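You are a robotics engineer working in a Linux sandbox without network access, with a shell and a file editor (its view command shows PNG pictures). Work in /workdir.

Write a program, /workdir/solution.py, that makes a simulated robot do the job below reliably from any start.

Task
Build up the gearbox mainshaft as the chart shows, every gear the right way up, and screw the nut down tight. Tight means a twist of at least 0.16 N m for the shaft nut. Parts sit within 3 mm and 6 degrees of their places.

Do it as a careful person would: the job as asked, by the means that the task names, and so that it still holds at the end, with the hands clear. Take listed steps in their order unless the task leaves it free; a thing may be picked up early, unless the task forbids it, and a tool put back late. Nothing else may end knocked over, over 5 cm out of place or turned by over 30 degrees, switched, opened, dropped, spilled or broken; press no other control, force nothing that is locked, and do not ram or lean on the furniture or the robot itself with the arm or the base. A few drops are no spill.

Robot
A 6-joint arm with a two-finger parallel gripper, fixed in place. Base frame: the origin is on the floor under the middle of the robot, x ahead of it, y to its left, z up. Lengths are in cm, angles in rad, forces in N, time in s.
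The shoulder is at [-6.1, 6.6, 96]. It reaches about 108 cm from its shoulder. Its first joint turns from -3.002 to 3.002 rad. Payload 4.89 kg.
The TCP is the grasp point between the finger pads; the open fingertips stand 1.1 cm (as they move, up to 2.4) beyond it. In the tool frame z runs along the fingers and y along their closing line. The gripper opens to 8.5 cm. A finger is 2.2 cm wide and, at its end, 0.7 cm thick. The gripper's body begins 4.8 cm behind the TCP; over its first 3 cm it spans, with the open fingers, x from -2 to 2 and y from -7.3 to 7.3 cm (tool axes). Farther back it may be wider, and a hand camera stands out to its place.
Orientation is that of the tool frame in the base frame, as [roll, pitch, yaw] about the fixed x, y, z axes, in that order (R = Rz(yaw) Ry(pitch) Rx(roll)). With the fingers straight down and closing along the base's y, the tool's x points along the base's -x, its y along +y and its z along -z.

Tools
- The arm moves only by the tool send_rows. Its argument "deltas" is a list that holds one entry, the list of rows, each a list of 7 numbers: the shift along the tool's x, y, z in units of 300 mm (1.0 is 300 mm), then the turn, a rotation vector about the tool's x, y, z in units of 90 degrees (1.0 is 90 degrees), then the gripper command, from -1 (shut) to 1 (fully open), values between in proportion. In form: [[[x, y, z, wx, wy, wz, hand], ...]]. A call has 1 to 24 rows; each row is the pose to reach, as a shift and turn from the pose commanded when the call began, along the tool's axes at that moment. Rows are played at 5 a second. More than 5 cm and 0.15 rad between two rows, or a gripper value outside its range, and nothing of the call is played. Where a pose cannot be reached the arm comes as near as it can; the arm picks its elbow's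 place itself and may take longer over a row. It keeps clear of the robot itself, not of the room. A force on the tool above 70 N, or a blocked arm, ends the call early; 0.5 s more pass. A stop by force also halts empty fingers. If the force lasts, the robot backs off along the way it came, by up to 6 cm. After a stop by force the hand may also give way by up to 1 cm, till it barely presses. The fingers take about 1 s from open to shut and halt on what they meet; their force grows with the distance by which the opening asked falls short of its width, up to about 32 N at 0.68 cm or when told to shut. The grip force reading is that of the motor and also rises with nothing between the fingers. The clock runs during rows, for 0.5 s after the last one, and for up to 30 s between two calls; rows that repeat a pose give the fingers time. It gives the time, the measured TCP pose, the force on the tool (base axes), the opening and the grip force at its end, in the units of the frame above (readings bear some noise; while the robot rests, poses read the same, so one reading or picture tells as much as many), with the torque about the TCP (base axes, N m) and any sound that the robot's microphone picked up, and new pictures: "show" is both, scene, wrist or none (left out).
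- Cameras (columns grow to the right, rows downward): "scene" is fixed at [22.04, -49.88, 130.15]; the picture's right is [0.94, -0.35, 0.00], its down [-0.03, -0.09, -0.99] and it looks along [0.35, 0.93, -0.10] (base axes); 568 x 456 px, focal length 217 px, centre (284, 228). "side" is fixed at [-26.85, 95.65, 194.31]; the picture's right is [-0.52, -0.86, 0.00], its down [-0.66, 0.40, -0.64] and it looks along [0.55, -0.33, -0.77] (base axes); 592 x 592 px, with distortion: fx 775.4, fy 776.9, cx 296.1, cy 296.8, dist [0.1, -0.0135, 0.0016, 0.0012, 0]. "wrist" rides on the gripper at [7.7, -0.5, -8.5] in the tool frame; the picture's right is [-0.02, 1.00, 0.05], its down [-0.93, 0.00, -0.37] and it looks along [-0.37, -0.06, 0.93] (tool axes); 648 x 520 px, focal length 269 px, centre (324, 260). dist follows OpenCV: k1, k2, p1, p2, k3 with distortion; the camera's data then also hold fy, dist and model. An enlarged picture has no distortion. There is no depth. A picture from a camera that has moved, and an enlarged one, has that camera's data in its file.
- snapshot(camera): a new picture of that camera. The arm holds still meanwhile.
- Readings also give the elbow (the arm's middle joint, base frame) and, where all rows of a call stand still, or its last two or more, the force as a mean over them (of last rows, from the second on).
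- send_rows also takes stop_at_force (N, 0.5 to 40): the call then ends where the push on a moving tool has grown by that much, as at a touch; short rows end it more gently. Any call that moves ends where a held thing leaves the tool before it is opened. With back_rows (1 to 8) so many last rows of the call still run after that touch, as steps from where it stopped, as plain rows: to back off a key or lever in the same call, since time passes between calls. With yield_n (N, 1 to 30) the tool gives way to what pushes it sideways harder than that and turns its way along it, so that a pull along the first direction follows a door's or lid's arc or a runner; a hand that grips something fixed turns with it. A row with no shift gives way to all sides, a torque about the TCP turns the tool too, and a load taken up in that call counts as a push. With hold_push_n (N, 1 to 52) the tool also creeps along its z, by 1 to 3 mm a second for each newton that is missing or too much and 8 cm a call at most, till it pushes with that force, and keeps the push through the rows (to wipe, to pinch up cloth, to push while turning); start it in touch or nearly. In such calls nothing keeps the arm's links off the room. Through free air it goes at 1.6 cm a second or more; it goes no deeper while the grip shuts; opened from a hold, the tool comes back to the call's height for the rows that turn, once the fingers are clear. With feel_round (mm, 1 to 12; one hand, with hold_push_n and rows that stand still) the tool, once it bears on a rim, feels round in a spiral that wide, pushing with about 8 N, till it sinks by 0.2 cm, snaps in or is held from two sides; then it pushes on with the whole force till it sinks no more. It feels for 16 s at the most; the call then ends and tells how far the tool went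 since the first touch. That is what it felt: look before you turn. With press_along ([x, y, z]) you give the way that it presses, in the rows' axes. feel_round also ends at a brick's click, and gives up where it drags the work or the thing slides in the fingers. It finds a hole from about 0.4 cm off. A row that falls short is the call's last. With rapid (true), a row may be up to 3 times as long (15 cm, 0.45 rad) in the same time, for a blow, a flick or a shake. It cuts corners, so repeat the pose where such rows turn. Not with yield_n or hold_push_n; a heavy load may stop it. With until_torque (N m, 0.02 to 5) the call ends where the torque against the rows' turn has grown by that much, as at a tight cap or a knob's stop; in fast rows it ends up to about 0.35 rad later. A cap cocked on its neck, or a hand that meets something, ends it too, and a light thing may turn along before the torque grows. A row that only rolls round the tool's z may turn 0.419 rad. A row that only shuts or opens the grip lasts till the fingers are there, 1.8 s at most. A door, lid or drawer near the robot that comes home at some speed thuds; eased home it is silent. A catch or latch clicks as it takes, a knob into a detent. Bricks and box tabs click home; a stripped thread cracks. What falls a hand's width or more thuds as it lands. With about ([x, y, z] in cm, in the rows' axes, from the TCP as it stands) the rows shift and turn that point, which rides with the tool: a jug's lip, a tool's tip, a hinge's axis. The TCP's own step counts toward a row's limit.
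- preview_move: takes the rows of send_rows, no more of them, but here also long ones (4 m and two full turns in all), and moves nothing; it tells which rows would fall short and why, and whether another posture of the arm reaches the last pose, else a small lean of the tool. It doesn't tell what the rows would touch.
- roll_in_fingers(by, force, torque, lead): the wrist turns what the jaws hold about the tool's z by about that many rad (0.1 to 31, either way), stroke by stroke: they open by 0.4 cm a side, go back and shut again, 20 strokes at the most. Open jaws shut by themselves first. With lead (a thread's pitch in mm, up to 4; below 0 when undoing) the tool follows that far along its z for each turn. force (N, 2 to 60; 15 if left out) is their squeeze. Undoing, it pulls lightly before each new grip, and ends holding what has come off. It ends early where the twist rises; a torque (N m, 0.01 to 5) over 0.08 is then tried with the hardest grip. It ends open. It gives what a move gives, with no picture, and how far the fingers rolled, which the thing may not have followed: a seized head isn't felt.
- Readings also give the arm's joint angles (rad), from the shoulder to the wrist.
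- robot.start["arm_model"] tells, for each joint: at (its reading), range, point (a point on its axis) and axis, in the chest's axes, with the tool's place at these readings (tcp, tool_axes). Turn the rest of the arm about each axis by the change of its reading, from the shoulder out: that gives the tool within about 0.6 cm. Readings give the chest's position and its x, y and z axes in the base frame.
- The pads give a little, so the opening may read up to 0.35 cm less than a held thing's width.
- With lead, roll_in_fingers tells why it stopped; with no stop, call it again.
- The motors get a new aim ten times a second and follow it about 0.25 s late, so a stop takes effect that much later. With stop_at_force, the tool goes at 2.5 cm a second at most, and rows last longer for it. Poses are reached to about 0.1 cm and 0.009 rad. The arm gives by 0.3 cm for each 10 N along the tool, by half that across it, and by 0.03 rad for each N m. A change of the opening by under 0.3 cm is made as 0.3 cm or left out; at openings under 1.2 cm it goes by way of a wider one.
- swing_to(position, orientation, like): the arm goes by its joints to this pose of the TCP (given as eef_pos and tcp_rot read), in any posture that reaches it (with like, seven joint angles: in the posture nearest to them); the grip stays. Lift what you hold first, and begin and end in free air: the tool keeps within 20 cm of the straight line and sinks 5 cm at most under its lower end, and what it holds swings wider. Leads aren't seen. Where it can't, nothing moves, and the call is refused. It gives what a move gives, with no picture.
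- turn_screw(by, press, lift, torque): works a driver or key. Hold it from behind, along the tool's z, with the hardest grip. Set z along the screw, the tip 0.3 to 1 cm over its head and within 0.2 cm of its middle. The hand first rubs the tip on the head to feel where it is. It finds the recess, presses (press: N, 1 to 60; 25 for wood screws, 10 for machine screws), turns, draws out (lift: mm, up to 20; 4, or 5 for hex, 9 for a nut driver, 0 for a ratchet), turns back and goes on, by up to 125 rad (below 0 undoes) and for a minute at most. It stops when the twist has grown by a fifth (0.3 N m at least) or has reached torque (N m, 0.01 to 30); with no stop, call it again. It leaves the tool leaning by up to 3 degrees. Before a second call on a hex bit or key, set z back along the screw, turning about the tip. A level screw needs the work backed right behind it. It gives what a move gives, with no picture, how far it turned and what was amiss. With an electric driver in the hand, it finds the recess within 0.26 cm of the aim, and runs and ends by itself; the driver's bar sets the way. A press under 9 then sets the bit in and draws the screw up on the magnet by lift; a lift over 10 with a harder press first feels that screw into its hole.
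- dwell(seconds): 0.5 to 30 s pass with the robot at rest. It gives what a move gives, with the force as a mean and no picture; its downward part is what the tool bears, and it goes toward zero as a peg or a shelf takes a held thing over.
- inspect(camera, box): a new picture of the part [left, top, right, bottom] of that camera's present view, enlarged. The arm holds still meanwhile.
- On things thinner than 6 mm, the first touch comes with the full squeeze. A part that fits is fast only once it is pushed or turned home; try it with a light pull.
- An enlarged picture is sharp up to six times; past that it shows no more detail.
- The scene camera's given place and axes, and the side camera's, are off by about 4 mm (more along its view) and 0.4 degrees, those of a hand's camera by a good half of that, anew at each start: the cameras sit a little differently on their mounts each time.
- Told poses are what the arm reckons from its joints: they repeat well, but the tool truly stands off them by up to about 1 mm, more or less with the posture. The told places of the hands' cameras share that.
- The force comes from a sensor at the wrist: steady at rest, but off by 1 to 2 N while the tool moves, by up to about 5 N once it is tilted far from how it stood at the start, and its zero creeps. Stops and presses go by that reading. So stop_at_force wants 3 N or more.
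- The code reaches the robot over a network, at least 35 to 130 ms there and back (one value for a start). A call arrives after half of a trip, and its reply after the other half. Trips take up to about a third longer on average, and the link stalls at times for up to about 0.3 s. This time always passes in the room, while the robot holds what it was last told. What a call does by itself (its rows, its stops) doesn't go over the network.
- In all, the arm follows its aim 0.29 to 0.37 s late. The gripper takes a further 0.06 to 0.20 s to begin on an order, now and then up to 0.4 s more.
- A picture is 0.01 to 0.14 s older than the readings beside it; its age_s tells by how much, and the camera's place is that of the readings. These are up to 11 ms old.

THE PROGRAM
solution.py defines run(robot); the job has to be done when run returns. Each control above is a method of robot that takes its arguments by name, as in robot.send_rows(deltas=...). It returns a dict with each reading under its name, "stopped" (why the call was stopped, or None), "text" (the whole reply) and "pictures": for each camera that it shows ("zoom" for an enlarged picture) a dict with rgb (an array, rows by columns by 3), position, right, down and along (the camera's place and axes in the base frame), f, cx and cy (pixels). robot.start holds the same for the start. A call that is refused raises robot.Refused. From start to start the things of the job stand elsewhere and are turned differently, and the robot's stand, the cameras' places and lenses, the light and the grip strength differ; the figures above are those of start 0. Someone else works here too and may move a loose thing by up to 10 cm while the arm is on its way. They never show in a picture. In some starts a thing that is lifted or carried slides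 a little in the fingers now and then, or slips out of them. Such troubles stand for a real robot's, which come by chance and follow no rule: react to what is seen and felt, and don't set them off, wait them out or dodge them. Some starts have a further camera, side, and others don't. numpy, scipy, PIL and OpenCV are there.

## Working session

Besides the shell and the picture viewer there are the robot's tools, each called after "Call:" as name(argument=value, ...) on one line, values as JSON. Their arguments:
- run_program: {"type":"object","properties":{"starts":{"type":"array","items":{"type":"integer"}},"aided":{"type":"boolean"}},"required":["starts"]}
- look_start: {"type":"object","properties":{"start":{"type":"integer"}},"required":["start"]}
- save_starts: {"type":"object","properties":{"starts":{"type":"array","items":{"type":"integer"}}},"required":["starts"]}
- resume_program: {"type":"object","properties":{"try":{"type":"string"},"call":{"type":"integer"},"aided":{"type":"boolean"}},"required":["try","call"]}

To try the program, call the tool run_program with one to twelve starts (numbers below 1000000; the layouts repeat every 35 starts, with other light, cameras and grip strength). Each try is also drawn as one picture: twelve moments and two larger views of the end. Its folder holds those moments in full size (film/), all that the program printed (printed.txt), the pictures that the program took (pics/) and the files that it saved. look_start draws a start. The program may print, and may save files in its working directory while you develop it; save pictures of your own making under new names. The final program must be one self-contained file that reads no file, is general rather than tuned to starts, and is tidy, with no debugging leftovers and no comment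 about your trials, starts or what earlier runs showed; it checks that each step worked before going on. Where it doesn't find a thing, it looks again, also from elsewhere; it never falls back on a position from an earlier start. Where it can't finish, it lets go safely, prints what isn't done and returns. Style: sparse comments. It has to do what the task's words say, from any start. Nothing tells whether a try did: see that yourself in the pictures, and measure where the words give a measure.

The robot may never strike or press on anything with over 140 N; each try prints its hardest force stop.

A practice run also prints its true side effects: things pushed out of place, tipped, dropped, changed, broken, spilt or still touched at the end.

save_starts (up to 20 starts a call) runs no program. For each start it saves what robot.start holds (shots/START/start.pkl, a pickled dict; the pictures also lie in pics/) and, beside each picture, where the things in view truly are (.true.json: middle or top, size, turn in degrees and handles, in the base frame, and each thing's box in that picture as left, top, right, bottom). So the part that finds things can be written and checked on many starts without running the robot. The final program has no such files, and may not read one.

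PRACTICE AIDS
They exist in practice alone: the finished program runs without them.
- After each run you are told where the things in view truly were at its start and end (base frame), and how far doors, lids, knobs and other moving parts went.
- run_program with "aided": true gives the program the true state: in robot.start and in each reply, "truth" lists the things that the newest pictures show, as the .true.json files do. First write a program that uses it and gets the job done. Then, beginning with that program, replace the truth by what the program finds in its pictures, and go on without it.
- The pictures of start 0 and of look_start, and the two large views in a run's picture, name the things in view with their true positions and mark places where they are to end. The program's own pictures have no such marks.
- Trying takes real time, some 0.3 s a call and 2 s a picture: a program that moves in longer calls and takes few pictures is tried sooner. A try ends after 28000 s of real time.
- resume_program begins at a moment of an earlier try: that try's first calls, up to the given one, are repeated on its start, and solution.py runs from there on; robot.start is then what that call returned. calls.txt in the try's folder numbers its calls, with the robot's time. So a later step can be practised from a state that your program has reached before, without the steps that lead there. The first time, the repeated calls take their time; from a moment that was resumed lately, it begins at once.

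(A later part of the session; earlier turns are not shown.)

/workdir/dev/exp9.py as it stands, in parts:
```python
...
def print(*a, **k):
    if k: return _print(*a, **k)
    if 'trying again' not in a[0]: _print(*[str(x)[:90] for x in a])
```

View /tmp/seat0.png

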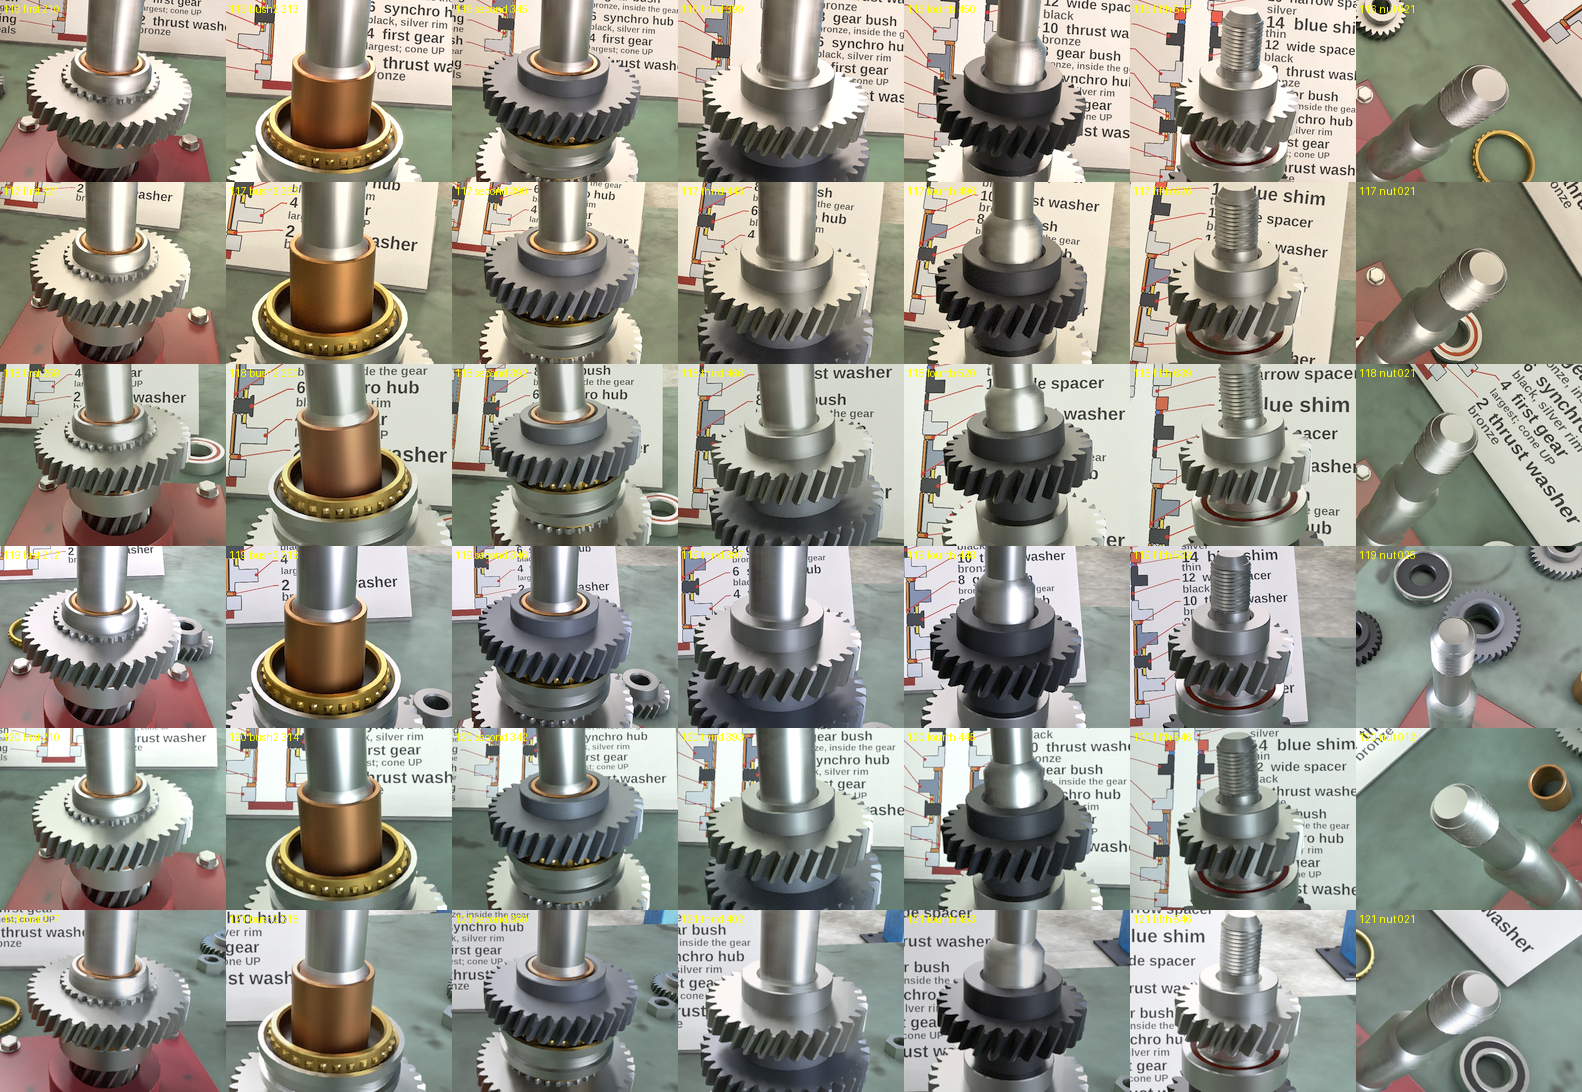

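View /tmp/seat1.png

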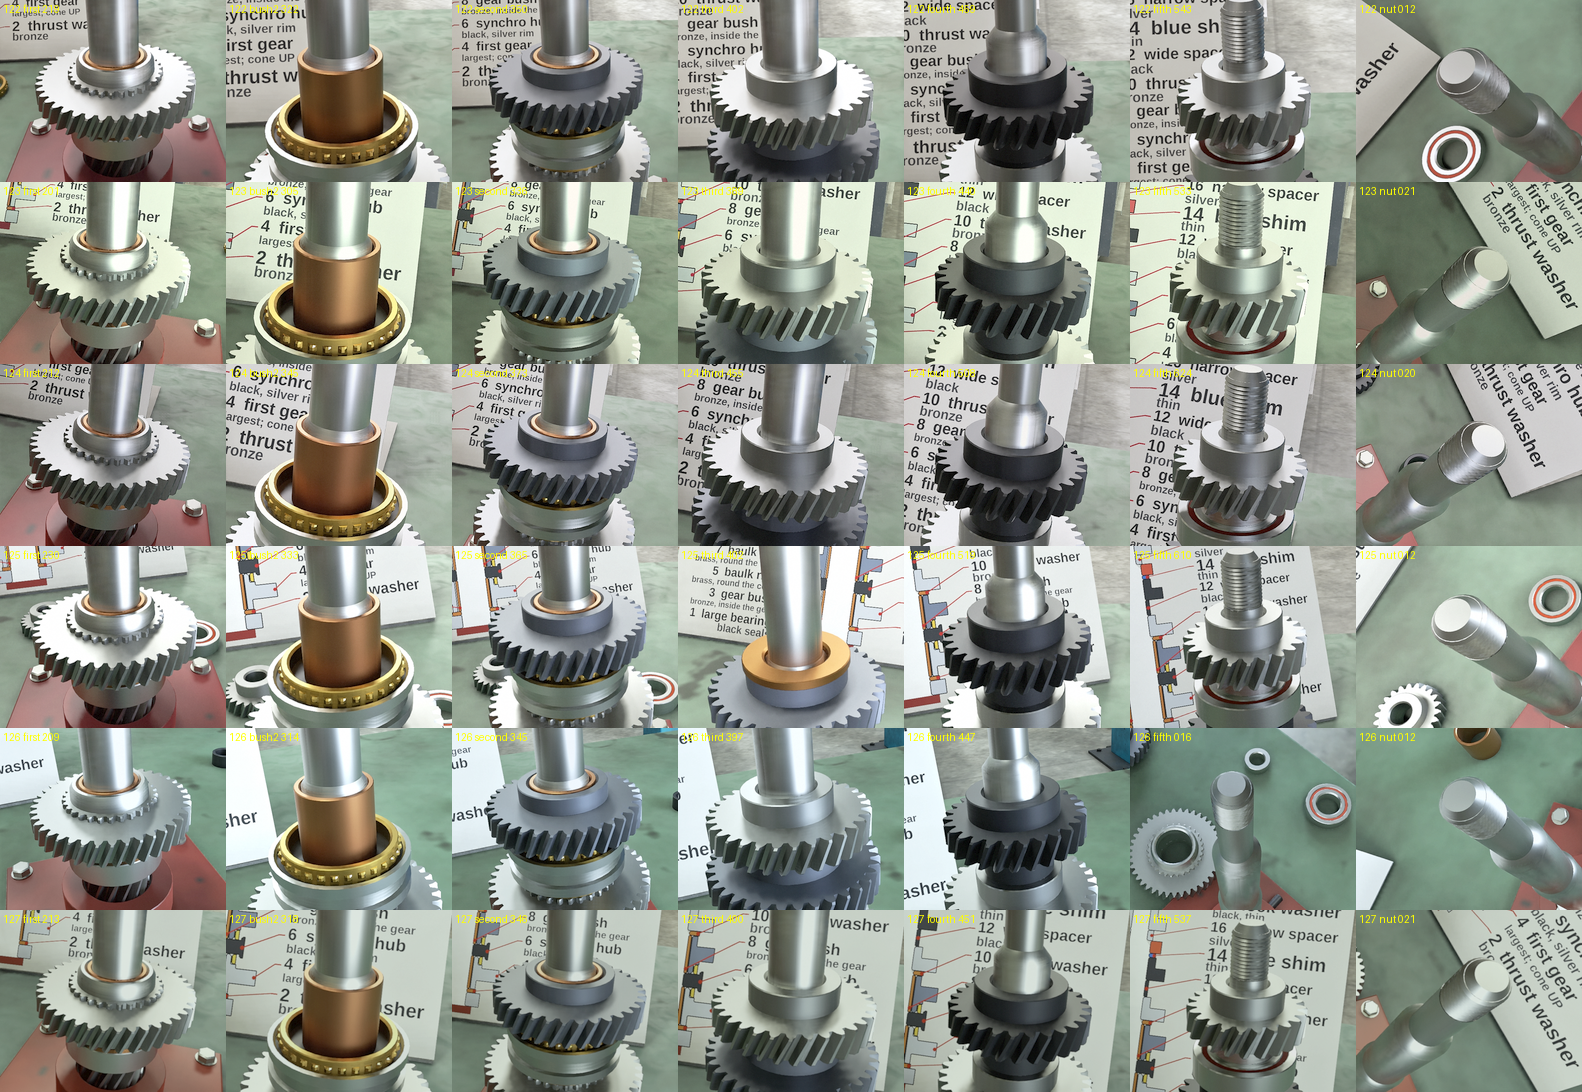

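```bash
cd /workdir && python3 - <<'EOF'
import glob
from PIL import Image, ImageDraw
W,H=260,208
files=[(s,sorted(glob.glob(f'runs/036_start{s}/pics/*_zoom.png'))[-1]) for s in range(116,128)]
z=sorted(glob.glob('runs/036_start125/pics/*_zoom.png'))
z=[f for f in z if 400<int(f.split('/')[-1][:3])<520]
print([f.split('/')[-1][:3] for f in z])
files+= [(125,f) for f in z[4:20]]
files+= [(126,f) for f in sorted(glob.glob('runs/036_start126/pics/*_zoom.png'))[-7:-5]]
M=Image.new('RGB',(W*6,H*5))
for k,(s,f) in enumerate(files):
    im=Image.open(f).convert('RGB').rotate(180).resize((W,H),Image.LANCZOS).point(lambda v:255*(v/255)**0.7)
    ImageDraw.Draw(im).text((3,3),f'{s} {f.split("/")[-1][:3]}',fill='red')
    M.paste(im,(k%6*W,k//6*H))
M.save('/tmp/nuts.png')
EOF
cmp solution.py runs/036_start127/solution.py && echo same file; cp solution.py dev/solution_final_036.py
```

```text
['402', '410', '411', '414', '416', '418', '425', '428', '441', '443', '450', '454', '467', '469', '478', '480', '488', '489', '491', '493', '495', '503', '506', '519']
same file
```

View /tmp/nuts.png

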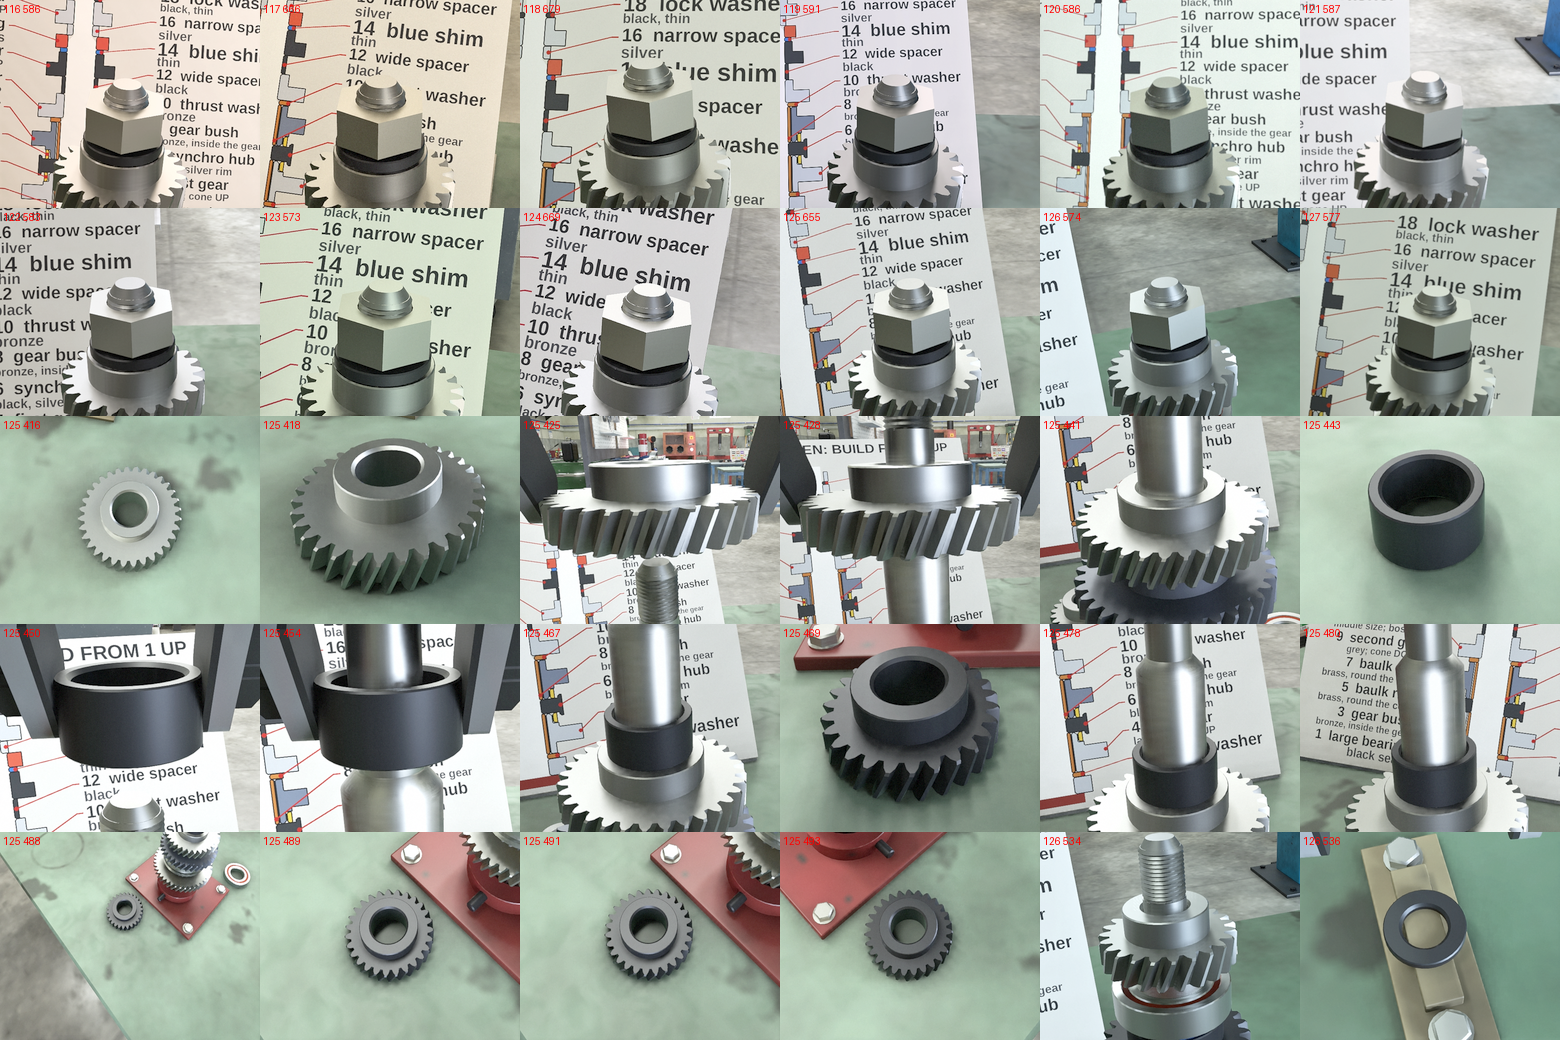

